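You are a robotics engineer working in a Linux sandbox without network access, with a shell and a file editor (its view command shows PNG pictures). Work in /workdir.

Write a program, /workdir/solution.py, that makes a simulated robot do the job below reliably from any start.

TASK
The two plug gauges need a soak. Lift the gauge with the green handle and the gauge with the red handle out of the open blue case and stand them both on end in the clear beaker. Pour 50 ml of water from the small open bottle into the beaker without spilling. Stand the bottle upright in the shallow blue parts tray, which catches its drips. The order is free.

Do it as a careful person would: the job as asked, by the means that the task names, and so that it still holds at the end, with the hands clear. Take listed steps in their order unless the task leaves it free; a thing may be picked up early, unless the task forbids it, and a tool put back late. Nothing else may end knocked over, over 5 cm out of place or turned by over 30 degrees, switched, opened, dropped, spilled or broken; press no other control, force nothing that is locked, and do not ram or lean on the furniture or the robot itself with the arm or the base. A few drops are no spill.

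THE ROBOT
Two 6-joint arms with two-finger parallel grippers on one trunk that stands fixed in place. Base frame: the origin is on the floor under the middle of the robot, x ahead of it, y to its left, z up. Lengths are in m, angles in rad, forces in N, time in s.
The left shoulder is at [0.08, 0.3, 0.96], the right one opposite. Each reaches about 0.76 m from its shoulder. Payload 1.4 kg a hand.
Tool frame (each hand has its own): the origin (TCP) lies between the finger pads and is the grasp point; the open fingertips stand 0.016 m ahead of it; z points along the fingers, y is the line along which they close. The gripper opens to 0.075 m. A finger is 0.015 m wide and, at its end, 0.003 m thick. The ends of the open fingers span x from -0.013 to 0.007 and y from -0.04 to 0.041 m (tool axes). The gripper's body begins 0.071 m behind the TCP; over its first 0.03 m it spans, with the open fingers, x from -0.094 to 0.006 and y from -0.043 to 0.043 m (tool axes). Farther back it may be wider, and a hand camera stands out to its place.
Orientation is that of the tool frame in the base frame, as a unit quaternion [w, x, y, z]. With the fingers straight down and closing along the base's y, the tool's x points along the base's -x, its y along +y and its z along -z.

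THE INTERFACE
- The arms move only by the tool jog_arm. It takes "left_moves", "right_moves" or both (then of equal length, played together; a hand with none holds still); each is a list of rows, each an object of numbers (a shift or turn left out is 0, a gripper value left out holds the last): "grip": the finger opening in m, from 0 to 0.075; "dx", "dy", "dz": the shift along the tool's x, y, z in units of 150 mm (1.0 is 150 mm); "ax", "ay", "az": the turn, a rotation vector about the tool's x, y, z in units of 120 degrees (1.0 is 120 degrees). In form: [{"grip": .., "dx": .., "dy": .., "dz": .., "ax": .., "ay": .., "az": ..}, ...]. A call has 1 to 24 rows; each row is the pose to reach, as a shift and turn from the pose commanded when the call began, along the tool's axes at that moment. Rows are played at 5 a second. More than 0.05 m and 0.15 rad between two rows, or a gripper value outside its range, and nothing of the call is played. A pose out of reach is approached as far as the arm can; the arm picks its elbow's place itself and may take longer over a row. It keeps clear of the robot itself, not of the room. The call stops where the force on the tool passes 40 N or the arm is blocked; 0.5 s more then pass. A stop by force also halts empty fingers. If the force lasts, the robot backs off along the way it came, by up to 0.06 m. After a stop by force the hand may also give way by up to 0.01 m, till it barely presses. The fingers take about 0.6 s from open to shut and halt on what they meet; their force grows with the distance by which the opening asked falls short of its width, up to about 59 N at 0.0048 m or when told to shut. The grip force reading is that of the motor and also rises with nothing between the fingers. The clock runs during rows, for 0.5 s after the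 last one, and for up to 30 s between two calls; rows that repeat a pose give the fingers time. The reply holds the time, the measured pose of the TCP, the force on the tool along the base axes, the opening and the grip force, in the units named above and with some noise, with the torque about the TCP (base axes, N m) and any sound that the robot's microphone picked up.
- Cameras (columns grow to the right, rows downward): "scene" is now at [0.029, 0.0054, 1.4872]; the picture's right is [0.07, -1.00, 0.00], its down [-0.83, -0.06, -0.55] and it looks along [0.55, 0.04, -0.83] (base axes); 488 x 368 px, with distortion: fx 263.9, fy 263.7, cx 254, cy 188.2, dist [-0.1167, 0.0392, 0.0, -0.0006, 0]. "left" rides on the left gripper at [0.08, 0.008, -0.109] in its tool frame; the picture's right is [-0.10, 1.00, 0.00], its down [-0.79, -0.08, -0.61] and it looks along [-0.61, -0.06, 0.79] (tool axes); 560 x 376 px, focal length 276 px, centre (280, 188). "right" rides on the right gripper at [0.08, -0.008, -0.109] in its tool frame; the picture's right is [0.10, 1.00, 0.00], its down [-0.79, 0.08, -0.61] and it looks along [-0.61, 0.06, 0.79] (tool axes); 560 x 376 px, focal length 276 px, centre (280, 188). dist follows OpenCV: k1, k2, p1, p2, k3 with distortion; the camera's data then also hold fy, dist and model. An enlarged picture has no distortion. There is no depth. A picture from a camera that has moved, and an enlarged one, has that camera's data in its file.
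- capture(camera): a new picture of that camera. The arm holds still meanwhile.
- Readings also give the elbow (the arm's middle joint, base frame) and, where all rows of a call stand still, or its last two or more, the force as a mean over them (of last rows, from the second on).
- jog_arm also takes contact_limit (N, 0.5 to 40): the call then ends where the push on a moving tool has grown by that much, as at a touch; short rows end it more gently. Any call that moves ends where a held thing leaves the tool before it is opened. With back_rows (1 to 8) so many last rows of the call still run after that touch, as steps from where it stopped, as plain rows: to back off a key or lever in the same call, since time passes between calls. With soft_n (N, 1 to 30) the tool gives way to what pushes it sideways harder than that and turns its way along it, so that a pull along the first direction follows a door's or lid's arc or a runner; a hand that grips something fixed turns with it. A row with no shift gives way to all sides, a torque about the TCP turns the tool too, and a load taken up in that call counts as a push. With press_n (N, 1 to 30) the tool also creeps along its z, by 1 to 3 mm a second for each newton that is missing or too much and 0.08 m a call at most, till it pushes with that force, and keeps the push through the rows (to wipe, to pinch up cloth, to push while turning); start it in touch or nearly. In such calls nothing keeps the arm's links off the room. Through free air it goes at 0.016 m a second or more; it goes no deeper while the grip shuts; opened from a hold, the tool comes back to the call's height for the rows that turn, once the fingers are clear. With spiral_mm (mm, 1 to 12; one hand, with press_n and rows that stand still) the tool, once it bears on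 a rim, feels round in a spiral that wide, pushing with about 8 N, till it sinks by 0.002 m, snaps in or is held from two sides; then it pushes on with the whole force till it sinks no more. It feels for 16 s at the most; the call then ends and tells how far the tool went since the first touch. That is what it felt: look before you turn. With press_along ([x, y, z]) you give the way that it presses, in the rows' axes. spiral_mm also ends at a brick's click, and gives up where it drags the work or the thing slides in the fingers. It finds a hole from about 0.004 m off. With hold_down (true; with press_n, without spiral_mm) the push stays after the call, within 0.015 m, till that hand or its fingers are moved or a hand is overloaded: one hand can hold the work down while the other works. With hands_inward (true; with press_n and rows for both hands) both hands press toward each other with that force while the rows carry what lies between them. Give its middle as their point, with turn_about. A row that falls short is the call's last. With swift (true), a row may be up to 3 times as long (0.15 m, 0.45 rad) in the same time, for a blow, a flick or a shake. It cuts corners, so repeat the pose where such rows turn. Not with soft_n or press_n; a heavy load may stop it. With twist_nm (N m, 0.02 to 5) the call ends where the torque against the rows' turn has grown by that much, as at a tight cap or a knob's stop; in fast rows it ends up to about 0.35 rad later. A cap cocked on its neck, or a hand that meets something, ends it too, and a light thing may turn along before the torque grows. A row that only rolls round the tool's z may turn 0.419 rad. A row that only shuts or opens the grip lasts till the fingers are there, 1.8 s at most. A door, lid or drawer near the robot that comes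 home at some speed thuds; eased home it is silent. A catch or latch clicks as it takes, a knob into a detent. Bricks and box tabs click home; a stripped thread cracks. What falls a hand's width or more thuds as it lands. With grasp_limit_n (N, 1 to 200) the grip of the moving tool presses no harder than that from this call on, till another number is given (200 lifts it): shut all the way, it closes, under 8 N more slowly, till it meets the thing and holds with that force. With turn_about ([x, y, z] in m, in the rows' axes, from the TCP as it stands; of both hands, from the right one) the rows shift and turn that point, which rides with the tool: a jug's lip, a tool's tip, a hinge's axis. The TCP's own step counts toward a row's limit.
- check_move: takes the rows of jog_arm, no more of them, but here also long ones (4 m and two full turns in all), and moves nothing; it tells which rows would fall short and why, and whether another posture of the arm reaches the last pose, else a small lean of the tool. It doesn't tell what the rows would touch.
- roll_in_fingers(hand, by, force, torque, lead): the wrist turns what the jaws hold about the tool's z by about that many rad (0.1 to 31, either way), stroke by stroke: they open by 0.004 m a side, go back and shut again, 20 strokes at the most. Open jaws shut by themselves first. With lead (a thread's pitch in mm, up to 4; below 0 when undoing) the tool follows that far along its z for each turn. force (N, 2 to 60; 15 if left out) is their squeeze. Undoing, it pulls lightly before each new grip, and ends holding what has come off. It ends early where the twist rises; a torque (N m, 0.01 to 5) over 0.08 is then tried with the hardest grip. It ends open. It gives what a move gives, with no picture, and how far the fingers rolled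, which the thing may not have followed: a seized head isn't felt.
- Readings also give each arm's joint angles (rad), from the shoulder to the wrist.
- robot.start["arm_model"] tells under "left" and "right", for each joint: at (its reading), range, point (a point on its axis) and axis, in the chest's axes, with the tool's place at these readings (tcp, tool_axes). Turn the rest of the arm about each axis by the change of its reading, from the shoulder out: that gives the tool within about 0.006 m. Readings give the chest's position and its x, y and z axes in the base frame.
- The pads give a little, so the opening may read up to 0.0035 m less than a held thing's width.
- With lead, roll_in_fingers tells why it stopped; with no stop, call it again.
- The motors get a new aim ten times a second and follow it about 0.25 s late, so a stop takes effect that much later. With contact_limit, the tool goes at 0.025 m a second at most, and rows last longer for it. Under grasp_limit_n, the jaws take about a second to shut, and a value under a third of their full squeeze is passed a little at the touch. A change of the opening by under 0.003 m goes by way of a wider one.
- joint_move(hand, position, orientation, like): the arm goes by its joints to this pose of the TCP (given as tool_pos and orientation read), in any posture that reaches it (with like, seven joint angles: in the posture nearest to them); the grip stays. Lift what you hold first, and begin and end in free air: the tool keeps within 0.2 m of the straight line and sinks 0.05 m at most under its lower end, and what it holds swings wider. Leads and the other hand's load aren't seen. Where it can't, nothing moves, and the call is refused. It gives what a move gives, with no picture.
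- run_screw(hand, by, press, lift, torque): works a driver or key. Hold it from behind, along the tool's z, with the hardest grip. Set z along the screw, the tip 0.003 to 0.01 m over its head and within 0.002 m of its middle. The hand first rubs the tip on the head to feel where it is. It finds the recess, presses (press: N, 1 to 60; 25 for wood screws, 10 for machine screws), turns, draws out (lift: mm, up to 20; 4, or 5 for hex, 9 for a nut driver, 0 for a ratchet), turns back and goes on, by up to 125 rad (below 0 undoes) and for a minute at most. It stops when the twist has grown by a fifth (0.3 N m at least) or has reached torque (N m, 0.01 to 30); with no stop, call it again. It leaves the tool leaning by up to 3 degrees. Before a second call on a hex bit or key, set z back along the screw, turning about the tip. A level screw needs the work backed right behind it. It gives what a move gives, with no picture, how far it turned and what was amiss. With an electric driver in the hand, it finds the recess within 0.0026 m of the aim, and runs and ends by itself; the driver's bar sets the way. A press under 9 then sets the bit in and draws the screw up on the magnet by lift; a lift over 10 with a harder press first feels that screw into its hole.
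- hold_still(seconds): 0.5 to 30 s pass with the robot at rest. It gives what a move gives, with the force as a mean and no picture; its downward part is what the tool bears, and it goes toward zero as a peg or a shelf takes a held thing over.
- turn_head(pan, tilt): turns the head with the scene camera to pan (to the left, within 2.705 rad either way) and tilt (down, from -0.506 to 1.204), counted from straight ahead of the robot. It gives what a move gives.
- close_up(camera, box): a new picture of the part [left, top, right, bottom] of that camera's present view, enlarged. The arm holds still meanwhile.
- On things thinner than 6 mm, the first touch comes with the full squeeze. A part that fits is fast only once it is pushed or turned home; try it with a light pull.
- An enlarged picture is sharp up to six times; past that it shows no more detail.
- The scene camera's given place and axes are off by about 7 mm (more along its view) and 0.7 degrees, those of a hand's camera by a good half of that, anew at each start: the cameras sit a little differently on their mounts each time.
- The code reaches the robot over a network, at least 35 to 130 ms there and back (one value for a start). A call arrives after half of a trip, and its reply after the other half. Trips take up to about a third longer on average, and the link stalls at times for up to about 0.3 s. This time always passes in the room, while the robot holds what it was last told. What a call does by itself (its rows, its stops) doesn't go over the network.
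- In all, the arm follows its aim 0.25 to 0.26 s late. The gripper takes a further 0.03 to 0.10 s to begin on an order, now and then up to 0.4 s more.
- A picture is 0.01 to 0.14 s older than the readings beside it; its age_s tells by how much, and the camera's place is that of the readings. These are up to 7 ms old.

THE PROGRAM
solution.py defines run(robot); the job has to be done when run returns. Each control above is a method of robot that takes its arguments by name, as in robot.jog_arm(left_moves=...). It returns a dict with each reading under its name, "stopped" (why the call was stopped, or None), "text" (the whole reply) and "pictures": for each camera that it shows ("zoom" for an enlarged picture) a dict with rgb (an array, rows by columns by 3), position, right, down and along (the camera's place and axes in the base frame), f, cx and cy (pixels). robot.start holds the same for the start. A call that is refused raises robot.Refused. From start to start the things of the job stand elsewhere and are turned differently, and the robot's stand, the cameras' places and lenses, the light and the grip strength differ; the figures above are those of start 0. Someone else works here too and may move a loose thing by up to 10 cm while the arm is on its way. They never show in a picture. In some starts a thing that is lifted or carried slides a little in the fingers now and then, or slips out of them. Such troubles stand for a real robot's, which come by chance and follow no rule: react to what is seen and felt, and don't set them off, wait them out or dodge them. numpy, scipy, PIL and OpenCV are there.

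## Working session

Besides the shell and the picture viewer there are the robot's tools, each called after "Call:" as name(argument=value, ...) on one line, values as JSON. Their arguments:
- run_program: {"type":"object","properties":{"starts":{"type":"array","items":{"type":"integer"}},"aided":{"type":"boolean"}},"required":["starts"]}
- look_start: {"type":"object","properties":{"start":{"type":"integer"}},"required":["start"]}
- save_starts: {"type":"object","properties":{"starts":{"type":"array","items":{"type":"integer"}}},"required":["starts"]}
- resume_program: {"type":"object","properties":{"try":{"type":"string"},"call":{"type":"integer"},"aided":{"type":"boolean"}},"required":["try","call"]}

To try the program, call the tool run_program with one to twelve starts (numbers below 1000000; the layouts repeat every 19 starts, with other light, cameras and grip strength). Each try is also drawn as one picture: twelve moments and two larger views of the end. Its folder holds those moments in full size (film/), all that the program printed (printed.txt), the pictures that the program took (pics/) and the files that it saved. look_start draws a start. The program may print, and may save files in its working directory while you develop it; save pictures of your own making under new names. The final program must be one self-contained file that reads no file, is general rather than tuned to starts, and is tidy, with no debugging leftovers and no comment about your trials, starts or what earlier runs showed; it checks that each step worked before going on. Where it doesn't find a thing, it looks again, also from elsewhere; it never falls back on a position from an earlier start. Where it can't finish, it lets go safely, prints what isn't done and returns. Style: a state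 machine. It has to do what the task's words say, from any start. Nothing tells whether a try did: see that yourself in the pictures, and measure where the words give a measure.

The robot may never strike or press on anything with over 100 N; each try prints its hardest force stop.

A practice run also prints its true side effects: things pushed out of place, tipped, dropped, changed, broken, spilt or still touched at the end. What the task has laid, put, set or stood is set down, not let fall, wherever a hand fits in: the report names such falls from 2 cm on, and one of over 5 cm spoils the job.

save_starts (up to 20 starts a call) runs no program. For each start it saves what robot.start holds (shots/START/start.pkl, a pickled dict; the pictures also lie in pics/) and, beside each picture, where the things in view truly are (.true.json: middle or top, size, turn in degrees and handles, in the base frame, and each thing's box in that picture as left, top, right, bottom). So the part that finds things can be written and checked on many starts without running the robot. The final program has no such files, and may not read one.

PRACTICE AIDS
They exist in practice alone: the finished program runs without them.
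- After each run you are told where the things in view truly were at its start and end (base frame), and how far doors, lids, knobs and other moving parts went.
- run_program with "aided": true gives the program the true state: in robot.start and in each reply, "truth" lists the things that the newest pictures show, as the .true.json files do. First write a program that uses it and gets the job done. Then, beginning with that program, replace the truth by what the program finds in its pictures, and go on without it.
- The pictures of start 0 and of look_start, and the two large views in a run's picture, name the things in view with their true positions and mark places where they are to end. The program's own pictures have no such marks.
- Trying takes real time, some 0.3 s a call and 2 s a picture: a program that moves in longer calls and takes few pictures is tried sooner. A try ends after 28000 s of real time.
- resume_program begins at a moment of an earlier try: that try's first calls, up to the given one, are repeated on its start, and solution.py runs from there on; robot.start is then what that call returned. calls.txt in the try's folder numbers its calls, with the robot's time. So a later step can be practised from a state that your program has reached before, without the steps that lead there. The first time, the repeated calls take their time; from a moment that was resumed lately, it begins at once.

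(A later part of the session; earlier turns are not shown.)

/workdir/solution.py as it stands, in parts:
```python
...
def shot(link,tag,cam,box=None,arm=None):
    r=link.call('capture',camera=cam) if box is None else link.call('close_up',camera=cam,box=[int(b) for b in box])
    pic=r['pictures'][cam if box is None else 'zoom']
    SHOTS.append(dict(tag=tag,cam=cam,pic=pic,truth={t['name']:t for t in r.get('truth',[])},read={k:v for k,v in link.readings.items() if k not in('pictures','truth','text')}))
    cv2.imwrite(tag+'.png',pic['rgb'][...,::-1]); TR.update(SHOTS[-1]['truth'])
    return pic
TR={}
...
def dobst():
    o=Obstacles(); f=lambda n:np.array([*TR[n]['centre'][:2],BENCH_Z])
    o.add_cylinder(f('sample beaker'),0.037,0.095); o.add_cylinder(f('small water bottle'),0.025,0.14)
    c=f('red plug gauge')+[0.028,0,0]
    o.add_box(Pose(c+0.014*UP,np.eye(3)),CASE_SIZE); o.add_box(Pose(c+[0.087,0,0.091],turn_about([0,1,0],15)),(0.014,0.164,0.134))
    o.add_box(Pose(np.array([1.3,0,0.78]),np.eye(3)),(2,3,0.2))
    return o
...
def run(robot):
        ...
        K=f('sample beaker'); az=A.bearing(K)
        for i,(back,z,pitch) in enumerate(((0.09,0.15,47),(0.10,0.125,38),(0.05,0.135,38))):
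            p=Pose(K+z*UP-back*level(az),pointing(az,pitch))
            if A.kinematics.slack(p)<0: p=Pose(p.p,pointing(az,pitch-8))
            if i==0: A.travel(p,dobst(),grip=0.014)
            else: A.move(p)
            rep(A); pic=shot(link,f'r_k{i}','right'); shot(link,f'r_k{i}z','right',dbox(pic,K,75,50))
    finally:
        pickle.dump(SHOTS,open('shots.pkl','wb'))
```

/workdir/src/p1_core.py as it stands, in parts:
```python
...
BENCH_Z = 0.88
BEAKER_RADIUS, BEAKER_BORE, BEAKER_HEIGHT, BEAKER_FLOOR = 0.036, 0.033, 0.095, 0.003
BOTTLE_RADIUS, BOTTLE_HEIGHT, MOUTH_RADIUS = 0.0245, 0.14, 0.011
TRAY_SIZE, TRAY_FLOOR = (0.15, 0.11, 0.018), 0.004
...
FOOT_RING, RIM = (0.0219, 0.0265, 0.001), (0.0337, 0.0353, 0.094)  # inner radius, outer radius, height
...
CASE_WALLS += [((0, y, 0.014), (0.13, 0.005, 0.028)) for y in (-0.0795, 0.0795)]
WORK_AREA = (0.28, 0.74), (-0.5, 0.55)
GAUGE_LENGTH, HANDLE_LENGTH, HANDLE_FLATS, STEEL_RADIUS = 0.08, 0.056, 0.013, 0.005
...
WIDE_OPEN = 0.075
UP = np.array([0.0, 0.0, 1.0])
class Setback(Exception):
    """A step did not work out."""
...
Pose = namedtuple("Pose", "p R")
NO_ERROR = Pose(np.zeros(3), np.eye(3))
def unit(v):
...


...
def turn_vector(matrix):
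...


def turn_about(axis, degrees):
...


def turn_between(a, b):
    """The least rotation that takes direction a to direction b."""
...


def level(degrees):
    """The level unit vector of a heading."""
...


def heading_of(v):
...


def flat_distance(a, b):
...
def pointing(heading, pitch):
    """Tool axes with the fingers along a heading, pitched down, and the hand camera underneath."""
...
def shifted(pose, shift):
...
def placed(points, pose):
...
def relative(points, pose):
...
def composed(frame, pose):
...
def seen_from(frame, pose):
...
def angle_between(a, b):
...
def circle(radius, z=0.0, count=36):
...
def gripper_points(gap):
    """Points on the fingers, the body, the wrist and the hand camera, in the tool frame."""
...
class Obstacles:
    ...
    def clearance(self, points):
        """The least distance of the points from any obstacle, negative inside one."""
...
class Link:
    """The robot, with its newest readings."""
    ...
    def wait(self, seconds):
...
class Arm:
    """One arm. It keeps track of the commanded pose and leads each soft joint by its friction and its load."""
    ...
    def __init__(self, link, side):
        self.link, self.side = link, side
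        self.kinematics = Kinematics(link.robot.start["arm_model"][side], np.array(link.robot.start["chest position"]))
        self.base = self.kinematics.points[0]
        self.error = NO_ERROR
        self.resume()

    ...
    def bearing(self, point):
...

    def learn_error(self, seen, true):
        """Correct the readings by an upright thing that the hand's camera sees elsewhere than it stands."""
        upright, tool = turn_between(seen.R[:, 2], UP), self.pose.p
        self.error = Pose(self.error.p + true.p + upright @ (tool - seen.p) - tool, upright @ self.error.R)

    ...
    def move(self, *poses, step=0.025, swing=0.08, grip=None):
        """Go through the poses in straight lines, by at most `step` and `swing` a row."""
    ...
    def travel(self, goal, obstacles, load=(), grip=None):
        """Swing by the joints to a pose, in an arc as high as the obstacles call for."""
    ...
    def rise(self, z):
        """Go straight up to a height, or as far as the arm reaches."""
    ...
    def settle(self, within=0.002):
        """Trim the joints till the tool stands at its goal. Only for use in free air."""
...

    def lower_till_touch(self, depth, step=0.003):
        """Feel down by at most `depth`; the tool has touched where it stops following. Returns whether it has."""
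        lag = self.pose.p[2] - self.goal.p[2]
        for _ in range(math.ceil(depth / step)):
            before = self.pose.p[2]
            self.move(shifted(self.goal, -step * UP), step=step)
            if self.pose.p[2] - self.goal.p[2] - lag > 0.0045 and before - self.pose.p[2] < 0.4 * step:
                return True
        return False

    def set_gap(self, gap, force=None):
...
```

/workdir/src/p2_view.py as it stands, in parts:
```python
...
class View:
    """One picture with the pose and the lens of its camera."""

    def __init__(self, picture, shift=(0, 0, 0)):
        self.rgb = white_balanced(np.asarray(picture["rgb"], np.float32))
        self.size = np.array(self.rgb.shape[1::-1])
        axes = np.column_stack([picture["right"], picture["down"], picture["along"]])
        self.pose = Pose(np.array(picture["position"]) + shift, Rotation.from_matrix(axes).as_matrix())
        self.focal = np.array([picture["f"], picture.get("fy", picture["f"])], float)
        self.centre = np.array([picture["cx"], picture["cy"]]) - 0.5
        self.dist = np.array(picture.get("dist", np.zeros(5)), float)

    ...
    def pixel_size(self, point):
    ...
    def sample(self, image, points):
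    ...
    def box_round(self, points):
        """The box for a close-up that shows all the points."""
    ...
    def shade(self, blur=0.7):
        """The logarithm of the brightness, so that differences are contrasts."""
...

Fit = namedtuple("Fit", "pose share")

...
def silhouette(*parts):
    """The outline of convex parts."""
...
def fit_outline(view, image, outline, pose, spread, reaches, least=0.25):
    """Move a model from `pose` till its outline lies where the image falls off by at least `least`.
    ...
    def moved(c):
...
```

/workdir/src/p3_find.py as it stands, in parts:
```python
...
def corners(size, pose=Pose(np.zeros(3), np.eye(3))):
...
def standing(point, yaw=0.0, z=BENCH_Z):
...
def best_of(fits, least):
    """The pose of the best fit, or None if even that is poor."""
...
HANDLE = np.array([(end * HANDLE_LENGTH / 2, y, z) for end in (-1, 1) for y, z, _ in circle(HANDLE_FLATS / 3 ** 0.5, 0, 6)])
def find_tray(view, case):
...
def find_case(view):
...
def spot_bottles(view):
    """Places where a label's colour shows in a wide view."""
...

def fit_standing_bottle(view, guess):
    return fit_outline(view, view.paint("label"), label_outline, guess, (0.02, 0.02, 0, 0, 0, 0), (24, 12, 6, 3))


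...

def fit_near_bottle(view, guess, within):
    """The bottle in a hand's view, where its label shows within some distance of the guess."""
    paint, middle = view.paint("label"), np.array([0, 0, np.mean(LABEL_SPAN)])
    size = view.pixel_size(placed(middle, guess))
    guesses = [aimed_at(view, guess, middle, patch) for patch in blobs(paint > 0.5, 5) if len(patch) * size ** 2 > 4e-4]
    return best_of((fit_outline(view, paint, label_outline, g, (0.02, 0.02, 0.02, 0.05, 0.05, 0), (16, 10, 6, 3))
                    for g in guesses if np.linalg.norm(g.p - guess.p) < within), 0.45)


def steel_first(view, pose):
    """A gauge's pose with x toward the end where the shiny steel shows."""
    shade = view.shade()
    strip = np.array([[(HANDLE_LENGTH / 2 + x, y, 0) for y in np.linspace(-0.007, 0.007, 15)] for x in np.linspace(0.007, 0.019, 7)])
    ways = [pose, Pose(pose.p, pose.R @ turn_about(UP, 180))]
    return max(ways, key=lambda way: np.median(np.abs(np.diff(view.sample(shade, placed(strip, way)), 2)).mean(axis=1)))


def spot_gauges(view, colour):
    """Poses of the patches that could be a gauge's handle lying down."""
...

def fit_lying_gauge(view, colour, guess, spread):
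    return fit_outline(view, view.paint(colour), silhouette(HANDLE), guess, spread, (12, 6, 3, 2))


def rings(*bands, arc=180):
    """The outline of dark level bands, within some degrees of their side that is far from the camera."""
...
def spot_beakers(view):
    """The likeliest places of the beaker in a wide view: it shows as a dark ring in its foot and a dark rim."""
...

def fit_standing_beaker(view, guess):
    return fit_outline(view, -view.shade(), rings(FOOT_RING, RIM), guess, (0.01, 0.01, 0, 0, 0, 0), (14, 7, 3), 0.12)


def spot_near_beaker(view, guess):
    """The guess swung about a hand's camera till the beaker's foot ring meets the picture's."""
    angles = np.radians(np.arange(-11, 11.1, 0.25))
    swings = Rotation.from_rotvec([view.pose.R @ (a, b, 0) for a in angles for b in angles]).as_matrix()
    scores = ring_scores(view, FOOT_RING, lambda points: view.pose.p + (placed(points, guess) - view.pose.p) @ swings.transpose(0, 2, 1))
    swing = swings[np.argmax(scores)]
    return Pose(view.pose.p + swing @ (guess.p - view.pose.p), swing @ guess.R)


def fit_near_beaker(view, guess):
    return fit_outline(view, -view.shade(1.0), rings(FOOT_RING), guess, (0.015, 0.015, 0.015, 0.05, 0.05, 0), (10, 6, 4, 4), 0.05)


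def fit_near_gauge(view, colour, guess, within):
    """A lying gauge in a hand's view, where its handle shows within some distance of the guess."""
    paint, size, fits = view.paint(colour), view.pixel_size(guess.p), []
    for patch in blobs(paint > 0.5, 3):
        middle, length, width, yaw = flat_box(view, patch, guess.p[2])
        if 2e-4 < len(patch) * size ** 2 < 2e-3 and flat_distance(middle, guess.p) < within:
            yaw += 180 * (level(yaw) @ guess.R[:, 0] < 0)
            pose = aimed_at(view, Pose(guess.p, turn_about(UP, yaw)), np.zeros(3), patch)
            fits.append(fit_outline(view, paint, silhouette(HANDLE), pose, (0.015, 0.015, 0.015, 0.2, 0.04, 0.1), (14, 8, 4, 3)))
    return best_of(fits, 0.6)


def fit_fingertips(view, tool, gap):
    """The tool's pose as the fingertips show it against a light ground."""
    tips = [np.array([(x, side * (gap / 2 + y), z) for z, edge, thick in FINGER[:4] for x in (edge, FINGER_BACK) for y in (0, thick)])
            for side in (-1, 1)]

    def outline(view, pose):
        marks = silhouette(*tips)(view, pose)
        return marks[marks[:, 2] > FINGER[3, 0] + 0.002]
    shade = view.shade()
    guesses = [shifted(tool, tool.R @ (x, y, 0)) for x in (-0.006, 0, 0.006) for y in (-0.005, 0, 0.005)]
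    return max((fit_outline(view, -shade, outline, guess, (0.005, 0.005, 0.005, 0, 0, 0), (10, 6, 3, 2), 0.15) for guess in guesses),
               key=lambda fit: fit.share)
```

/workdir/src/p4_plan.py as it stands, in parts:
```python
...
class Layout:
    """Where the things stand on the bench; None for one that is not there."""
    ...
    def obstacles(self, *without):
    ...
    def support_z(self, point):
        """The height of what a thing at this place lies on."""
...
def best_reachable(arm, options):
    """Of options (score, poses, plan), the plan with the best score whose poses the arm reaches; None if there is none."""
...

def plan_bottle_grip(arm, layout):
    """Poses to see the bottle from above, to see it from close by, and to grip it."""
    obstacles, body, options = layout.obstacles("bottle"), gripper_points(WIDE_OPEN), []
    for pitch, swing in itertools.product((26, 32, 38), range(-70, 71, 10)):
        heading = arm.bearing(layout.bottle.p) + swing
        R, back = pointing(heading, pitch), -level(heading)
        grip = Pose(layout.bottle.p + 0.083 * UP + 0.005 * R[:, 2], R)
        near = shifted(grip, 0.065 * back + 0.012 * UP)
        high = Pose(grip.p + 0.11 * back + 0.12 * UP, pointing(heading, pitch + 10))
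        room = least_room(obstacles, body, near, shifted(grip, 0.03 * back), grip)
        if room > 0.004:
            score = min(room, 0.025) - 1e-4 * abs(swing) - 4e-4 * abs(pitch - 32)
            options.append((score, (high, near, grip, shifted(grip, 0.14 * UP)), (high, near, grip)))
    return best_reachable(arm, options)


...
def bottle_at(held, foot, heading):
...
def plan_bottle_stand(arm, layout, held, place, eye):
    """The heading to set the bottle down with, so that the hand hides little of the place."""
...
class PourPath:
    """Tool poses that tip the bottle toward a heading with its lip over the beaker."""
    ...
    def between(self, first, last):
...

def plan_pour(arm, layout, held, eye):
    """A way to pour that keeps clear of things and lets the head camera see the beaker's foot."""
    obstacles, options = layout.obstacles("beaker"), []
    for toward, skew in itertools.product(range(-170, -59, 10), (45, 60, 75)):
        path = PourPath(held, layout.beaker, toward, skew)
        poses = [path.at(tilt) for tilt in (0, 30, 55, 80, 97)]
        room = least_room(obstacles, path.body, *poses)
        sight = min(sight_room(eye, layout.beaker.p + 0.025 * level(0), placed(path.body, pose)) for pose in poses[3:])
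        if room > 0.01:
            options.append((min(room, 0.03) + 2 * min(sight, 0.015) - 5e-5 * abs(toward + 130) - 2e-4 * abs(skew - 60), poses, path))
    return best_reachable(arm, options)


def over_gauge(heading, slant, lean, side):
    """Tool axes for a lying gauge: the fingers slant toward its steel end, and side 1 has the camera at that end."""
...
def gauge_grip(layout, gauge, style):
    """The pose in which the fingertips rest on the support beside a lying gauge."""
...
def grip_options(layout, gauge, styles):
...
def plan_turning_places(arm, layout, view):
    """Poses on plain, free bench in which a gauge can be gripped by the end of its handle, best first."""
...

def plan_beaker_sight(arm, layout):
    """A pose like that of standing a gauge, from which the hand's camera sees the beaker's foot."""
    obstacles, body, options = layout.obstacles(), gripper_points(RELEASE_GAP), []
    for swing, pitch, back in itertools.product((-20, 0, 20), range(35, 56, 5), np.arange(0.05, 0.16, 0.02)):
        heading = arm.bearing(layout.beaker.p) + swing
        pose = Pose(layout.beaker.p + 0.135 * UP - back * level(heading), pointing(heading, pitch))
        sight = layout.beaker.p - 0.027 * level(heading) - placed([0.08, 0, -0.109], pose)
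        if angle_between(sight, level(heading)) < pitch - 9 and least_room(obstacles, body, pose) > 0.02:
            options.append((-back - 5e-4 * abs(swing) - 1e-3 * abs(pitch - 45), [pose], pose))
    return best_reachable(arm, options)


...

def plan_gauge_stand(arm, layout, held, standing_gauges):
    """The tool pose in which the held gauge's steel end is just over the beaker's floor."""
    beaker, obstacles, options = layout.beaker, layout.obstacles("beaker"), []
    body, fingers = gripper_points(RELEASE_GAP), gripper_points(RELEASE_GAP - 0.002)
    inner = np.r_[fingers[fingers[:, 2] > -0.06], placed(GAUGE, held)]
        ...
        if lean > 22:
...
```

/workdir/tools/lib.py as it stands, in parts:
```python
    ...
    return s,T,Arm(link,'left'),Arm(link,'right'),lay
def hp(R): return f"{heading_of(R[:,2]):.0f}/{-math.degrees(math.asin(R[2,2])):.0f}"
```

```bash
cd /workdir; python - <<'EOF'
s=open('src/p2_view.py').read()
s=s.replace('def __init__(self, picture, shift=(0, 0, 0)):','def __init__(self, picture):').replace('np.array(picture["position"]) + shift','np.array(picture["position"])')
s=s.replace('''Fit = namedtuple''','''class Camera:
    """The head's camera, or that of an arm's hand."""

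    def __init__(self, link, name, arm=None):
        self.link, self.name, self.arm = link, name, arm
        self.misfit = np.zeros(3)
        self.wide = None

    def view(self, picture):
        view = View(picture)
        if self.arm is not None:
            view.pose = composed(self.arm.pose, shifted(seen_from(self.arm.read_pose, view.pose), self.misfit))
        return view

    def look(self):
        self.wide = self.view(self.link.call("capture", camera=self.name)["pictures"][self.name])
        return self.wide

    def close_up(self, points):
        """An enlarged picture of some points; the camera must not have moved since its last look."""
        return self.view(self.link.call("close_up", camera=self.name, box=self.wide.box_round(points))["pictures"]["zoom"])


Fit = namedtuple''')
open('src/p2_view.py','w').write(s)
s=open('src/p1_core.py').read()
s=s.replace('''        self.error = NO_ERROR
''','''        self.camera = Camera(link, side, self)
        self.error = NO_ERROR
''')
open('src/p1_core.py','w').write(s)

s=open('src/p3_find.py').read()
a=s.index('def fit_standing_beaker'); b=s.index('def spot_near_beaker')
s=s[:a]+'''def fit_rim(view, guess):
    return fit_outline(view, -view.shade(), rings(RIM), guess, (0.01, 0.01, 0, 0, 0, 0), (14, 7, 3, 2), 0.12)


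def refraction(view, beaker):
    """How far the beaker's foot ring seems to shift, away from the camera, for each ml of water."""
    sight = unit(beaker.p - view.pose.p)
    sine = math.hypot(*sight[:2])
    slope = math.tan(math.asin(sine)) - math.tan(math.asin(sine / WATER_INDEX))
    return unit(sight * [1, 1, 0]) * slope * 1e-6 / (math.pi * BEAKER_BORE ** 2)


def fit_foot_ring(view, guess):
    """The foot ring as it seems to lie, without its near side, which water may hide."""
    return fit_outline(view, -view.shade(), rings(FOOT_RING, arc=125), guess, (0.004, 0.004, 0, 0, 0, 0), (9, 5, 3, 3), 0.08)


'''+s[b:]
a=s.index('def fit_near_beaker'); b=s.index('def fit_near_gauge')
s=s[:a]+'''def fit_near_beaker(view, guess):
    """The dry beaker in a hand's view. Seen flatly through the glass, its foot ring seems a little smaller."""
    scale = min(1 - 0.0026 * (angle_between(view.pose.p - guess.p, guess.R[:, 2]) - 43), 1)
    band = np.multiply(FOOT_RING, scale)
    return fit_outline(view, -view.shade(1.0), rings(band), guess, (0.015, 0.015, 0.015, 0.05, 0.05, 0), (10, 6, 4, 4), 0.08)


'''+s[b:]
s=s.replace('''def steel_first''','''def fit_held_bottle(view, guess):
    paint = view.paint("label")
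    return max((fit_outline(view, paint, label_outline, shifted(guess, slid * guess.R[:, 2]), (0.006, 0.006, 0.012, 0.08, 0.08, 0),
                            (20, 10, 5, 3)) for slid in (0, -0.012)), key=lambda fit: fit.share)


def steel_first''')
s+='''

def fit_held_gauge(view, colour, guess):
    paint = view.paint(colour)
    return max((fit_outline(view, paint, silhouette(HANDLE), shifted(guess, slid * guess.R[:, 0]),
                            (0.006, 0.003, 0.002, 0, 0.02, 0.06), (16, 8, 4, 3)) for slid in (0, 0.008)), key=lambda fit: fit.share)


def find_standing_gauge(view, colour, beaker):
    """The pose of a gauge that stands on the beaker's floor, if its handle shows there."""
    paint = cv2.GaussianBlur(view.paint(colour), (0, 0), 0.003 / view.pixel_size(beaker.p))
    feet = np.concatenate([circle(radius, BEAKER_FLOOR + 0.002, 1 + int(radius / 0.0005)) for radius in np.arange(0, 0.029, 0.004)])
    tops = np.r_[circle(BEAKER_BORE - 0.007, 0, 48), circle(0.016, 0, 24), circle(0.006, 0, 8)]
    feet, tops = np.repeat(feet, len(tops), axis=0), np.tile(tops, (len(feet), 1))
    tops[:, 2] = feet[:, 2] + np.sqrt(GAUGE_LENGTH ** 2 - ((tops - feet)[:, :2] ** 2).sum(axis=1))
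    down = (feet - tops) / GAUGE_LENGTH
    on, off = (view.sample(paint, beaker.p + tops[:, None] + down[:, None] * np.array(marks)[:, None]).mean(axis=1)
               for marks in (np.linspace(0.002, HANDLE_LENGTH - 0.002, 8), [-0.011, HANDLE_LENGTH + 0.011]))
    best = np.argmax(on - 0.4 * off - 2 * (BEAKER_BORE - np.hypot(*tops[:, :2].T)))
    if on[best] - 0.4 * off[best] < 0.45:
        return None
    return Pose(beaker.p + tops[best] + down[best] * HANDLE_LENGTH / 2, turn_between([1, 0, 0], down[best]))
'''
open('src/p3_find.py','w').write(s)
s=open('src/p1_core.py').read()
s=s.replace('WORK_AREA =','WATER_INDEX = 1.333\nWORK_AREA =')
open('src/p1_core.py','w').write(s)
EOF
cat > src/p5_job.py <<'EOF'


# ----------------------------------------------------------------------------------------------------------- the job

WANTED_ML, ML_TOLERANCE, ML_PER_DEGREE = 50, 4, 7
COLOURS_TO_STAND = ("red", "green")
HEAD_POSES = [(0.15, 0.9), (-0.15, 0.8), (0.45, 1.0)]
BEAKER_HULL = corners((0.1, 0.1, 0.11)) + 0.045 * UP
BOTTLE_HULL = corners((0.11, 0.11, 0.14)) + 0.07 * UP
GAUGE_HULL = corners((0.16, 0.12, 0.02))
MOST_SETBACKS = 5


class Job:
    """The state machine. Each state is a method that returns the next state; a Setback leads to `recover`."""

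    def __init__(self, robot):
        self.link = Link(robot)
        self.left, self.right = Arm(self.link, "left"), Arm(self.link, "right")
        self.head = Camera(self.link, "scene")
        self.layout = Layout()
        self.task, self.setbacks = "look round", Counter()
        self.ml, self.last_tilt, self.dry_ring = 0.0, 70, None
        self.held_bottle = self.held_gauge = None
        self.colour = self.gauge = None
        self.standing = {}
        self.error_at_beaker = None

    def run(self):
        state = self.get_ready
        while state is not None:
            try:
                state = state()
            except Setback as setback:
                print(f"Setback in '{self.task}': {setback}")
                self.setbacks[self.task] += 1
                state = self.recover if self.setbacks["look round"] < MOST_SETBACKS else self.finish

    # States that look round and choose.

    def get_ready(self):
        """Lift the hands, and learn from the fingertips how each hand's camera sits."""
        for arm, y in ((self.left, 0.3), (self.right, -0.3)):
            way = [Pose(np.array([x, y, z]), pointing(0, 75)) for x, z in ((0.27, 1.0), (0.33, 1.06))]
            arm.move(*way[int(arm.pose.p[2] > 1):], grip=0.05)
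            for _ in range(2):
                fit = fit_fingertips(arm.camera.look(), arm.pose, arm.gap)
                if fit.share > 0.4:
                    arm.camera.misfit -= relative(fit.pose.p, arm.pose)
                    break
                arm.move(shifted(arm.goal, [0.04, -0.2 * y, 0.01]))
        return self.survey

    def survey(self):
        """With the hands out of the way, find the things."""
        self.task = "look round"
        self.park(self.left)
        self.park(self.right)
        pan, tilt = HEAD_POSES[self.setbacks[self.task] % len(HEAD_POSES)]
        self.link.call("turn_head", pan=pan, tilt=tilt)
        found = Layout()
        for camera, view in self.views():
            if not self.find_things(camera, view, found):
                break
        else:
            raise Setback("not found: " + ", ".join(self.find_things(None, None, found)))
        self.layout = found
        self.inspect_beaker()
        return self.choose

    def choose(self):
        """Take up the first part of the job that is still to do."""
        todo = [task for task in self.unfinished() if self.setbacks[task] < MOST_SETBACKS]
        if self.held_bottle is not None and "pour" not in todo and "stand the bottle" not in todo:
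            return self.finish
        if not todo:
            return self.finish
        self.task = todo[0]
        if self.error_at_beaker is None and self.ml < 5 and self.setbacks["sight the beaker"] < 3:
            self.task = "sight the beaker"
            return self.sight_beaker
        if self.task in ("pour", "stand the bottle"):
            return self.grip_bottle if self.held_bottle is None else self.pour if self.task == "pour" else self.stand_bottle
        if self.held_gauge is not None:
            return self.stand_gauge if self.colour in self.task else self.lay_gauge
        self.colour = next(colour for colour in COLOURS_TO_STAND if colour in self.task)
        return self.seek_gauge

    def unfinished(self):
        tasks = ["pour"] if self.ml < WANTED_ML - ML_TOLERANCE else []
        bottle, tray = self.layout.bottle, self.layout.tray
        if bottle is None or (np.abs(relative(bottle.p, tray)[:2]) > np.array(TRAY_SIZE[:2]) / 2 - BOTTLE_RADIUS).any():
            tasks.append("stand the bottle")
        return tasks + [f"stand the {colour} gauge" for colour in COLOURS_TO_STAND if colour not in self.standing]

    def recover(self):
        """After a setback, see what the hands still hold and look round afresh."""
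        self.task = "look round"
        self.link.wait(0.5)
        if self.held_bottle is not None and self.left.gap < 0.035:
            self.held_bottle = None
        if self.held_gauge is not None and self.right.gap < 0.008:
            self.held_gauge = None
        return self.survey

    def finish(self):
        """Set down what is still held, clear the hands and tell how things stand."""
        for arm, held in ((self.left, self.held_bottle), (self.right, self.held_gauge)):
            try:
                self.park(arm)
            except Setback as setback:
                print(f"The {arm.side} hand is not parked: {setback}")
        left_over = self.unfinished()
        print(f"{self.ml:.0f} ml are in the beaker.", "Not done: " + ", ".join(left_over) if left_over else "The job is done.")

    # States of the bottle.

    def grip_bottle(self):
        arm = self.left
        arm.error = NO_ERROR
        plan = plan_bottle_grip(arm, self.layout)
        if plan is None:
            raise Setback("no way to the bottle is clear")
        high, near, grip = plan
        arm.travel(high, self.layout.obstacles(), grip=WIDE_OPEN)
        self.glance()
        if fit_near_bottle(arm.camera.look(), self.layout.bottle, 0.05) is None:
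            raise Setback("the bottle is not where it was")
        bottle, way = self.layout.bottle, np.zeros(3)
        for _ in range(3):
            arm.move(shifted(near, way))
            arm.settle()
            bottle = fit_near_bottle(arm.camera.look(), bottle, 0.04)
            if bottle is None:
                raise Setback("the bottle is not where it was")
            last, way = way, placed(0.083 * UP, bottle) - placed(0.083 * UP, self.layout.bottle)
            if np.linalg.norm(way - last) < 0.008:
                break
        arm.move(shifted(grip, way), step=0.012)
        arm.set_gap(0, force=35)
        if not 0.043 < arm.gap < 0.052:
            arm.set_gap(WIDE_OPEN)
            raise Setback("the fingers missed the bottle")
        self.held_bottle = seen_from(arm.pose, bottle)
        self.held_bottle.p[1] = 0
        self.check_bottle()
        arm.move(shifted(arm.goal, 0.045 * UP), step=0.012)
        self.check_bottle()
        self.layout.bottle = None
        self.carry_bottle()
        return self.choose

    def pour(self):
        """Tip the bottle over the beaker little by little, reading the level after each step."""
        arm, beaker = self.left, self.layout.beaker
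        path = plan_pour(arm, self.layout, self.held_bottle, self.head.wide.pose.p)
        if path is None:
            raise Setback("no way to pour is clear")
        arm.move(path.at(0))
        arm.settle(0.004)
        self.check_bottle()
        self.glance()
        tilt = 0
        try:
            tilt = 55
            arm.move(*path.between(0, tilt), swing=0.07)
            arm.settle()
            if self.ml < 5:
                self.sight_beaker_with(arm)
            self.check_bottle()
            path = PourPath(self.held_bottle, beaker, path.toward, path.heading - path.toward)
            arm.move(*path.between(tilt, self.last_tilt), swing=0.04)
            tilt = self.last_tilt
            arm.settle()
            start_ml, start_ring = self.ml, self.ring_place(self.head.close_up(placed(BEAKER_HULL, beaker)))
            while self.ml < WANTED_ML - 1.5:
                if tilt > 100:
                    raise Setback("no more water comes")
                tilt += 2 if self.ml < 3 else float(np.clip(0.7 * (WANTED_ML - self.ml) / ML_PER_DEGREE, 0.3, 1.5))
                arm.move(path.at(tilt))
                for _ in range(6):
                    self.link.wait(1.0)
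                    view = self.head.close_up(placed(BEAKER_HULL, beaker))
                    last, self.ml = self.ml, start_ml + self.ml_between(view, start_ring, self.ring_place(view))
                    if self.ml - last < (0.7 if self.ml > 25 else 3) or self.ml > WANTED_ML - 1.5:
                        break
                if self.check_bottle():
                    raise Setback("the bottle slid in the fingers")
        finally:
            self.last_tilt = max(tilt - 8, 70)
            arm.move(*path.between(tilt, 0), swing=0.07)
        return self.survey

    def stand_bottle(self):
        self.set_bottle_down(self.layout.tray.p + TRAY_FLOOR * UP)
        return self.survey

    # States of the gauges.

    def sight_beaker(self):
        """While the beaker is dry and its foot shows clearly, learn how far the right arm's readings are off there."""
        arm = self.right
        pose = plan_beaker_sight(arm, self.layout)
        if pose is None:
            raise Setback("the beaker is out of reach")
        arm.travel(shifted(pose, 0.04 * UP - 0.02 * pose.R[:, 2]), self.layout.obstacles(), grip=RELEASE_GAP)
        self.glance()
        arm.move(pose)
        arm.settle()
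        self.sight_beaker_with(arm)
        self.error_at_beaker, arm.error = arm.error, NO_ERROR
        self.park(arm)
        return self.choose

    def seek_gauge(self):
        for camera, view in self.views():
            for guess in spot_gauges(view, self.colour):
                if flat_distance(guess.p, self.layout.beaker.p) > 0.045:
                    close = camera.close_up(placed(GAUGE_HULL, guess))
                    z = self.layout.support_z(guess.p) + HANDLE_FLATS / 2
                    found = best_of((fit_lying_gauge(close, self.colour, standing(g.p, heading_of(g.R[:, 0]), z))
                                     for g in spot_gauges(close, self.colour)), 0.55)
                    if found is not None:
                        self.gauge = steel_first(close, found)
                        return self.grip_gauge
        raise Setback(f"the {self.colour} gauge is not to be seen")

    def grip_gauge(self):
        """Grip the lying gauge by the end of its handle, or else by its middle to lay it down where that can be done."""
        arm = self.right
        arm.error = NO_ERROR
        at_end = best_reachable(arm, grip_options(self.layout, self.gauge, END_STYLES))
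        style = at_end or best_reachable(arm, grip_options(self.layout, self.gauge, MIDDLE_STYLES))
        if style is None:
            raise Setback("no way to the gauge is clear")
        gauge = self.gauge
        hover = shifted(gauge_grip(self.layout, gauge, style), HOVER * UP)
        if flat_distance(arm.pose.p, hover.p) > 0.1:
            arm.travel(self.above(arm, hover), self.layout.obstacles(), grip=SEARCH_GAP)
            self.glance()
            arm.move(hover)
        else:
            arm.travel(hover, self.layout.obstacles(), grip=SEARCH_GAP)
        for _ in range(3):
            arm.settle()
            seen = fit_near_gauge(arm.camera.look(), self.colour, gauge, 0.04)
            if seen is None or angle_between(seen.R[:, 0], self.gauge.R[:, 0]) > 25:
                raise Setback("the gauge is not where it was")
            gauge = standing(seen.p, heading_of(seen.R[:, 0]), seen.p[2])
            grip = gauge_grip(self.layout, gauge, style)
            arm.move(shifted(grip, HOVER * UP))
            last, hover = hover, arm.goal
            if np.linalg.norm(hover.p - last.p) < 0.007:
                break
        arm.move(shifted(grip, 0.012 * UP), step=0.012, grip=PICK_GAP)
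        if not arm.lower_till_touch(0.04):
            raise Setback("the fingertips met nothing")
        arm.set_gap(0, force=45)
        if not 0.0105 < arm.gap < 0.0165:
            arm.set_gap(PICK_GAP)
            raise Setback("the fingers missed the gauge's handle")
        lying = standing(gauge.p, heading_of(gauge.R[:, 0]), self.layout.support_z(gauge.p) + 0.007)
        self.held_gauge = seen_from(grip, Pose(lying.p, lying.R @ turn_about([1, 0, 0], 90 + style[2])))
        self.held_gauge.p[1] = 0
        arm.move(shifted(grip, HOVER * UP), step=0.012)
        self.check_gauge()
        return self.stand_gauge if at_end else self.lay_gauge

    def lay_gauge(self):
        """Lay the held gauge on free bench, turned so that the end of its handle can be gripped."""
        arm, held = self.right, self.held_gauge
        arm.error = NO_ERROR
        slant, side = math.degrees(math.asin(held.R[2, 0])), held.R[0, 0]
        for place in plan_turning_places(arm, self.layout, self.bare_view):
            options = []
            for lean in (0, -8, 8):
                R = over_gauge(heading_of(place.R[:, 0]), slant, lean, side)
                down = Pose(place.p - R @ held.p, R)
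                options.append((-abs(lean), (shifted(down, HOVER * UP), down), down))
            down = best_reachable(arm, options)
            if down is not None:
                break
        else:
            raise Setback("no free place to lay the gauge down")
        arm.rise(BENCH_Z + 0.08)
        arm.travel(self.above(arm, shifted(down, HOVER * UP)), self.layout.obstacles(), placed(GAUGE, held))
        self.check_gauge()
        self.glance()
        arm.move(shifted(down, 0.015 * UP))
        if not arm.lower_till_touch(0.04):
            raise Setback("the gauge met nothing")
        arm.move(shifted(arm.goal, 0.003 * UP))
        lying = composed(arm.pose, self.held_gauge)
        arm.set_gap(PICK_GAP)
        self.held_gauge, self.gauge = None, standing(lying.p, heading_of(lying.R[:, 0]), place.p[2])
        arm.move(shifted(down, HOVER * UP), step=0.012)
        return self.grip_gauge if self.colour in self.task else self.survey

    def stand_gauge(self):
        arm = self.right
        arm.error = self.error_at_beaker or NO_ERROR
        for _ in range(3):
            plan = plan_gauge_stand(arm, self.layout, self.held_gauge, self.standing.values())
            if plan is None:
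                print("The gauge sits badly in the fingers; it is laid down to be gripped anew.")
                self.setbacks[self.task] += 1
                return self.lay_gauge if self.setbacks[self.task] < MOST_SETBACKS else self.survey
            high, down, room = plan
            if flat_distance(arm.pose.p, high.p) > 0.06:
                arm.rise(BENCH_Z + 0.08)
                arm.travel(shifted(high, 0.01 * UP - 0.02 * high.R[:, 2] * [1, 1, 0]), self.layout.obstacles(), placed(GAUGE, self.held_gauge))
                self.glance(need_beaker=True)
            arm.move(high)
            arm.settle()
            if not self.check_gauge():
                break
        arm.move(shifted(down, 0.045 * UP), step=0.012)
        arm.settle(0.0015)
        arm.move(down, step=0.006)
        if arm.pose.p[2] - down.p[2] > 0.012:
            raise Setback("the gauge did not go down into the beaker")
        arm.set_gap(RELEASE_GAP)
        self.held_gauge = None
        self.link.wait(0.5)
        arm.move(shifted(down, 0.05 * UP), step=0.008)
        return self.survey

    # What the states share.

    def park(self, arm):
        if arm is self.left and self.held_bottle is not None:
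            self.carry_bottle()
            arm.move(bottle_at(self.held_bottle, np.array([0.44, 0.36, CARRY_Z]), 0))
            return
        side = 1 if arm is self.left else -1
        goal = Pose(np.array([0.2, 0.48 * side, 1.03]), pointing(52 * side, 65))
        load = ()
        if arm is self.right and self.held_gauge is not None:
            goal, load = Pose(np.array([0.44, -0.38, 1.03]), pointing(-12, 50)), placed(GAUGE, self.held_gauge)
        if np.linalg.norm(arm.goal.p - goal.p) > 0.03:
            arm.rise(BENCH_Z + (0.18 if arm is self.left else 0.13))
            arm.error = NO_ERROR
            arm.travel(goal, self.layout.obstacles(), load)

    def above(self, arm, pose):
        """A reachable pose higher up from which the arm can go straight to a pose."""
        options = []
        for lift, tip in itertools.product((0.1, 0.07, 0.04), (0, 10, 20, 30)):
            high = Pose(pose.p + lift * UP, turn_about(level(arm.bearing(pose.p) - 90), tip) @ pose.R)
            if self.layout.obstacles().clearance(placed(gripper_points(SEARCH_GAP), high)) > 0.015:
                options.append((lift - 0.002 * tip, (high, pose), high))
        return best_reachable(arm, options) or pose

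    def views(self):
        """Ever more pictures of the bench: the head's wide view, its parts enlarged, then views from the free hands."""
        yield self.head, self.head.look()
        for y in (0.3, 0.0, -0.28):
            yield self.head, self.head.close_up(corners((0.36, 0.4, 0.1), standing((0.5, y))))
        for arm, held, y in ((self.left, self.held_bottle, 0.2), (self.right, self.held_gauge, -0.2)):
            if held is None:
                arm.travel(Pose(np.array([0.36, y, 1.13]), pointing(arm.bearing(np.array([0.36, y, 0])), 70)), self.layout.obstacles())
                yield arm.camera, arm.camera.look()
                self.park(arm)

    def find_things(self, camera, view, found):
        """Add what a view shows to a layout. Returns the names of the things that it still lacks."""
        if view is not None:
            found.case = found.case or find_case(view)
            found.tray = found.tray or found.case and find_tray(view, found.case)
            for guess in [] if found.beaker else spot_beakers(view):
                found.beaker = found.beaker or best_of([fit_rim(camera.close_up(placed(BEAKER_HULL, guess)), guess)], 0.4)
            for guess in [] if found.bottle or self.held_bottle else spot_bottles(view):
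                found.bottle = found.bottle or best_of([fit_standing_bottle(camera.close_up(placed(BOTTLE_HULL, guess)), guess)], 0.45)
        return [name for name, pose in vars(found).items() if pose is None and not (name == "bottle" and self.held_bottle)]

    def glance(self, need_beaker=False):
        """Before a hand goes down among the things, make sure that none of those in sight has been moved."""
        found = Layout()
        self.find_things(self.head, self.head.look(), found)
        for name, pose in vars(found).items():
            known = getattr(self.layout, name)
            if pose is not None and known is not None and flat_distance(pose.p, known.p) > (0.003 if name == "beaker" else 0.015):
                raise Setback(f"the {name} has been moved")
        if need_beaker and found.beaker is None:
            self.ring_place(self.head.close_up(placed(BEAKER_HULL, self.layout.beaker)))

    def inspect_beaker(self):
        """Read the water level and see which gauges stand in the beaker."""
        self.bare_view = self.head.look()
        beaker = self.layout.beaker
        view = self.head.close_up(placed(BEAKER_HULL, beaker))
        poses = {colour: find_standing_gauge(view, colour, beaker) for colour in COLOURS_TO_STAND}
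        self.standing = {colour: pose for colour, pose in poses.items() if pose is not None}
        if not self.standing:
            ring = self.ring_place(view) - fit_rim(view, beaker).pose.p
            if self.ml < 2:
                self.dry_ring = ring
            self.ml = self.ml_between(view, self.dry_ring, ring)

    def ring_place(self, view):
        """Where the beaker's foot ring seems to lie; water shifts it."""
        beaker = self.layout.beaker
        fit = fit_foot_ring(view, shifted(beaker, self.ml * refraction(view, beaker)))
        if fit.share < 0.2 or flat_distance(fit.pose.p, beaker.p) > 0.01:
            raise Setback("the beaker's foot does not show where it was")
        return fit.pose.p

    def ml_between(self, view, ring_before, ring):
        step = refraction(view, self.layout.beaker)
        return float((ring - ring_before) @ step / (step @ step))

    def sight_beaker_with(self, arm):
        guess = spot_near_beaker(arm.camera.look(), self.layout.beaker)
        fit = fit_near_beaker(arm.camera.close_up(placed(circle(0.045), guess)), guess)
        before = arm.error
        arm.learn_error(fit.pose, self.layout.beaker)
        if fit.share < 0.4 or np.linalg.norm(arm.error.p) > 0.04:
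            arm.error = before
            raise Setback("the hand's camera does not see the beaker where it was")

    def check_bottle(self):
        """See how the bottle sits in the fingers. Returns whether it has slid."""
        arm, before = self.left, self.held_bottle
        fit = fit_held_bottle(arm.camera.look(), composed(arm.pose, before))
        if arm.gap < 0.035:
            raise Setback("the bottle slipped out of the fingers")
        if fit.share < 0.4:
            return False
        now = seen_from(arm.pose, fit.pose)
        slid = np.linalg.norm(placed(0.07 * UP, now) - placed(0.07 * UP, before)) > 0.003 or angle_between(now.R[:, 2], before.R[:, 2]) > 4
        if slid:
            self.held_bottle = now
        return slid

    def carry_bottle(self):
        """Bring the held bottle upright and up to where it clears everything."""
        arm = self.left
        bottle = composed(arm.goal, self.held_bottle)
        upright = turn_between(bottle.R[:, 2], UP)
        arm.move(Pose(standing(bottle.p, z=max(bottle.p[2], CARRY_Z)).p - upright @ arm.goal.R @ self.held_bottle.p, upright @ arm.goal.R))
        arm.settle(0.004)
        self.check_bottle()

    def set_bottle_down(self, place):
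        arm = self.left
        heading = plan_bottle_stand(arm, self.layout, self.held_bottle, place, self.head.wide.pose.p)
        if heading is None:
            raise Setback("no way to set the bottle down is clear")
        arm.move(bottle_at(self.held_bottle, standing(place, z=CARRY_Z).p, heading))
        self.glance()
        self.check_bottle()
        arm.move(bottle_at(self.held_bottle, place + 0.035 * UP, heading), step=0.015)
        arm.settle(0.003)
        self.check_bottle()
        arm.move(bottle_at(self.held_bottle, place + 0.012 * UP, heading), step=0.01)
        if not arm.lower_till_touch(0.05):
            raise Setback("the bottle met nothing")
        arm.set_gap(WIDE_OPEN)
        self.held_bottle, self.layout.bottle = None, standing(place)
        arm.move(shifted(arm.goal, 0.02 * UP - 0.055 * level(heading)), step=0.012)

    def check_gauge(self):
        """See how the gauge sits in the fingers. Returns whether it has slid."""
        arm, before = self.right, self.held_gauge
        fit = fit_held_gauge(arm.camera.look(), self.colour, composed(arm.pose, before))
        if arm.gap < 0.008:
            raise Setback("the gauge slipped out of the fingers")
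        if fit.share < 0.35:
            return False
        self.held_gauge = seen_from(arm.pose, fit.pose)
        return np.linalg.norm(placed(GAUGE_FOOT, self.held_gauge) - placed(GAUGE_FOOT, before)) > 0.004


def run(robot):
    Job(robot).run()
EOF
python - <<'EOF'
s=open('/workdir/src/p3_find.py').read()
s=s.replace('''def fit_lying_gauge(view, colour, guess, spread):
    return fit_outline(view, view.paint(colour), silhouette(HANDLE), guess, spread, (12, 6, 3, 2))''','''def fit_lying_gauge(view, colour, guess):
    return fit_outline(view, view.paint(colour), silhouette(HANDLE), guess, (0.01, 0.01, 0.003, 0, 0, 0.1), (12, 6, 3, 3))''')
open('/workdir/src/p3_find.py','w').write(s)
EOF
cat > src/dev.py <<'EOF'


# ---- development only
import pickle, time, traceback, functools
np.set_printoptions(precision=4,suppress=True,linewidth=200)
SHOTS=[]; TR={}; LOG=open('log.txt','w'); JOB=[None]
mm=lambda v:np.round(np.array(v,float)*1000,1)
def note(*a): print(f'[{len(SHOTS)} {JOB[0].link.readings["t"]:.0f}s]',*a,file=LOG,flush=True)
_call=Link.call
def call(self,name,**k):
    r=_call(self,name,**k)
    for t in r.get('truth',[]): TR[t['name']]=t
    if name in('capture','close_up'):
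        pic=dict(list(r['pictures'].values())[0]); pic['rgb']=cv2.imencode('.png',pic['rgb'][...,::-1])[1].tobytes()
        j=JOB[0]; arm={'left':j.left,'right':j.right}.get(k['camera'])
        SHOTS.append(dict(tag=STATE[0],cam=k['camera'],zoom=name=='close_up',pic=pic,truth={t['name']:t for t in r.get('truth',[])},read={a:b for a,b in self.readings.items() if a not in('pictures','truth','text','arm_model')},
            misfit=arm and arm.camera.misfit.copy(),error=arm and tuple(arm.error),hb=j.held_bottle and tuple(j.held_bottle),hg=j.held_gauge and tuple(j.held_gauge),ml=j.ml,colour=j.colour,lay={a:b and tuple(b) for a,b in vars(j.layout).items()}))
    elif 'sound' in r['text'].lower() and name!='x':
        note('SOUND',[l for l in r['text'].split('\n') if 'sound' in l.lower()])
    return r
Link.call=call
STATE=['']
def wrap(owner,name,after):
    f=getattr(owner,name) if owner else globals()[name]
    @functools.wraps(f)
    def g(*a,**k):
        r=f(*a,**k)
        try:
            t=after(r,*a,**k)
            if t is not None: note(name,t)
        except Exception as e: note(name,'note failed',repr(e))
        return r
    setattr(owner,name,g) if owner else globals().__setitem__(name,g)
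def state(name):
    f=getattr(Job,name)
    def g(self):
        STATE[0]=name; note('==',name,self.task)
        try: return f(self)
        except Setback as e: note('SETBACK',e); raise
    setattr(Job,name,g)
for n in 'get_ready survey recover finish grip_bottle pour stand_bottle sight_beaker seek_gauge grip_gauge lay_gauge stand_gauge'.split(): state(n)
def hp(R): return f"{heading_of(R[:,2]):.0f}/{-math.degrees(math.asin(R[2,2])):.0f}"
def tc(n): return np.array(TR[n]['centre']) if n in TR else np.full(3,np.nan)
def scene_off(): return np.r_[(JOB[0].layout.beaker.p-tc('sample beaker'))[:2],0]
def tr(n): t=TR.get(n); return t and f"true tilt {t['tilt']} foot {t['foot_top_z'][0]}"
wrap(None,'fit_fingertips',lambda r,v,tool,gap:f'{mm(relative(r.pose.p,tool))} {r.share:.2f}')
wrap(None,'fit_rim',lambda r,*a:f'{r.pose.p[:2]} {r.share:.2f}' if r.share<0.6 else None)
wrap(None,'fit_standing_bottle',lambda r,*a:f'{r.pose.p[:2]} {r.share:.2f}' if r.share<0.55 else None)
wrap(None,'fit_near_bottle',lambda r,v,g,w:f'{r and mm(placed(.07*UP,r)-placed(.07*UP,g))} {r and r.R[:,2]}')
wrap(None,'fit_held_bottle',lambda r,v,g:f'{mm((placed(.07*UP,r.pose)-placed(.07*UP,g))@JOB[0].left.pose.R)} {angle_between(r.pose.R[:,2],g.R[:,2]):.1f}deg {r.share:.2f} est-true {mm(placed(.07*UP,r.pose)-tc("small water bottle")-scene_off())} tilt {angle_between(r.pose.R[:,2],UP):.1f} {tr("small water bottle")}')
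wrap(None,'fit_near_beaker',lambda r,v,g:f'{r.share:.2f} el {90-angle_between(v.pose.p-g.p,g.R[:,2]):.0f}')
wrap(Arm,'learn_error',lambda r,a,*x:f'{a.side} {mm(a.error.p)} {np.degrees(turn_vector(a.error.R)).round(1)} scene off {mm(scene_off())}')
wrap(None,'fit_foot_ring',lambda r,v,g:f'{mm(r.pose.p-JOB[0].layout.beaker.p)[:2]} {r.share:.2f} ml before {JOB[0].ml:.1f}'+(f' tilt {angle_between(composed(JOB[0].left.pose,JOB[0].held_bottle).R[:,2],UP):.1f}' if JOB[0].held_bottle else ''))
wrap(None,'plan_pour',lambda r,*a:r and f'{r.toward} {r.heading-r.toward} {mm(r.lifts)}')
wrap(None,'plan_bottle_grip',lambda r,*a:r and hp(r[2].R))
wrap(None,'plan_beaker_sight',lambda r,*a:r and hp(r.R))
wrap(None,'plan_gauge_stand',lambda r,a,lay,*x:r and f'{hp(r[1].R)} room {mm(r[2])} off {mm((r[1].p-lay.beaker.p)@turn_about(UP,heading_of(r[1].R[:,2])))}')
wrap(None,'fit_near_gauge',lambda r,v,c,g,w:f'{r and mm(r.p-g.p)} {r and round(heading_of(r.R[:,0]),1)}')
wrap(None,'fit_held_gauge',lambda r,v,c,g:f'{mm((r.pose.p-g.p)@g.R)} {angle_between(r.pose.R[:,0],g.R[:,0]):.1f}deg {r.share:.2f} end {mm(relative(placed([-.028,0,0],r.pose),JOB[0].right.pose))} slant {math.degrees(math.asin(r.pose.R[:,0]@JOB[0].right.pose.R[:,2])):.0f} est-true {mm(placed([.012,0,0],r.pose)-tc(c+" plug gauge")-scene_off())} lean {angle_between(r.pose.R[:,0],-UP):.0f} {tr(c+" plug gauge")}')
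wrap(None,'find_standing_gauge',lambda r,v,c,b:r and f'{c} foot {mm(placed(GAUGE_FOOT,r)-b.p)} top {mm(placed([-.028,0,0],r)-b.p)} lean {angle_between(r.R[:,0],-UP):.0f} est-true {mm(placed([.012,0,0],r)-tc(c+" plug gauge")-scene_off())} {tr(c+" plug gauge")}')
wrap(Arm,'lower_till_touch',lambda r,a,*x:f'{r} at {a.pose.p} pressing {mm(a.pose.p-a.goal.p)}')
wrap(Arm,'set_gap',lambda r,a,*x,**k:f'{a.side} {a.gap} short {mm(a.pose.p-a.goal.p)}')
wrap(Job,'inspect_beaker',lambda r,j:f'ml {j.ml:.1f} '+' '.join(f'{n} {p and p.p[:2].round(3)}' for n,p in vars(j.layout).items()))
def run(robot):
    j=JOB[0]=Job(robot)
    for t in robot.start.get('truth',[]): TR[t['name']]=t
    try:
        DEV(j); j.run()
    except Exception: traceback.print_exc(file=LOG); print('CRASH'); 
    finally: pickle.dump(SHOTS,open('shots.pkl','wb')); LOG.flush()
def DEV(j): pass
EOF
cat > tools/build.sh <<'EOF'
#!/bin/bash
# build.sh [dev [extra.py]]
cd /workdir
cat src/p[0-9]_*.py > solution.py
[ "$1" = dev ] && cat src/dev.py $2 >> solution.py
python -m py_compile solution.py && wc -l solution.py
EOF
chmod +x tools/build.sh; tools/build.sh dev; python -m pyflakes solution.py 2>&1 | head
```

```text
1567 solution.py
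python3.13: No module named pyflakes
```

Call:
run_program(starts=[0], aided=true)

```text
start 0: the program ran to its end; ended at 67 s after 50 calls; force stops 0; side effects: water bottle is still touched; picture: runs/008_start0/film.png
truly, at the start (base frame, m): green plug gauge middle [0.541, -0.15, 0.89], turned 180.0 degrees; sample beaker middle [0.528, -0.005, 0.927], turned 151.0 degrees; red plug gauge middle [0.491, -0.15, 0.89], turned 180.0 degrees; small water bottle middle [0.583, 0.173, 0.95], turned 91.0 degrees; parts tray top [0.429, 0.25, 0.884], turned 97.0 degrees; blue parts tray middle [0.429, 0.25, 0.889], turned 97.0 degrees; water bottle cap middle [0.45, 0.45, 0.887], turned -180.0 degrees; gauge case catch middle [0.449, -0.128, 0.905], slid to 0.022 (shut 0.0, open 0.022); blue gauge case middle [0.519, -0.15, 0.894], turned -180.0 degrees; gauge case lid middle [0.606, -0.151, 0.971], turned to 105.0 degrees (shut 0.0, open 105.0); belt speed dial middle [0.545, 0.59, 0.946], turned to 0.0 degrees (shut -90.0, open 90.0)
truly, at the end (base frame, m): green plug gauge middle [0.541, -0.15, 0.89], turned 180.0 degrees; sample beaker middle [0.528, -0.005, 0.927], turned 151.0 degrees; red plug gauge middle [0.491, -0.15, 0.89], turned 180.0 degrees; small water bottle middle [0.531, 0.022, 1.065], turned 38.0 degrees; parts tray top [0.429, 0.25, 0.884], turned 97.0 degrees; gauge case lid middle [0.606, -0.151, 0.971], turned to 105.0 degrees (shut 0.0, open 105.0); gauge case catch middle [0.449, -0.128, 0.905], slid to 0.022 (shut 0.0, open 0.022); blue gauge case middle [0.519, -0.15, 0.894], turned -180.0 degrees; blue parts tray middle [0.429, 0.25, 0.889], turned 97.0 degrees; empty graphite tray middle [0.768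, -0.27, 0.883], turned -180.0 degrees
truly, parts that move: gauge case catch slides from 0 (shut) to 22 (open) mm: 22 at the start, 22 to 22 on the way, 22 at the end; gauge case lid turns from 0 (shut) to 105 (open) degrees: 105 at the start, 105 to 105 on the way, 105 at the end; belt speed dial turns from -90 (shut) to 90 (open) degrees: 0 at the start, 0 to 0 on the way, 0 at the end; belt emergency stop slides from 0 (shut) to 8 (open) mm: 0 at the start, 0 to 0 on the way, 0 at the end; right lane switch turns from -45 (shut) to 45 (open) degrees: 0 at the start, 0 to 0 on the way, 0 at the end
Setback in 'pour': a pose is out of the left arm's reach
Setback in 'look round': a pose is out of the left arm's reach
Setback in 'look round': a pose is out of the left arm's reach
Setback in 'look round': a pose is out of the left arm's reach
Setback in 'look round': a pose is out of the left arm's reach
Setback in 'look round': a pose is out of the left arm's reach
The left hand is not parked: a pose is out of the left arm's reach
0 ml are in the beaker. Not done: pour, stand the bottle, stand the red gauge, stand the green gauge
```

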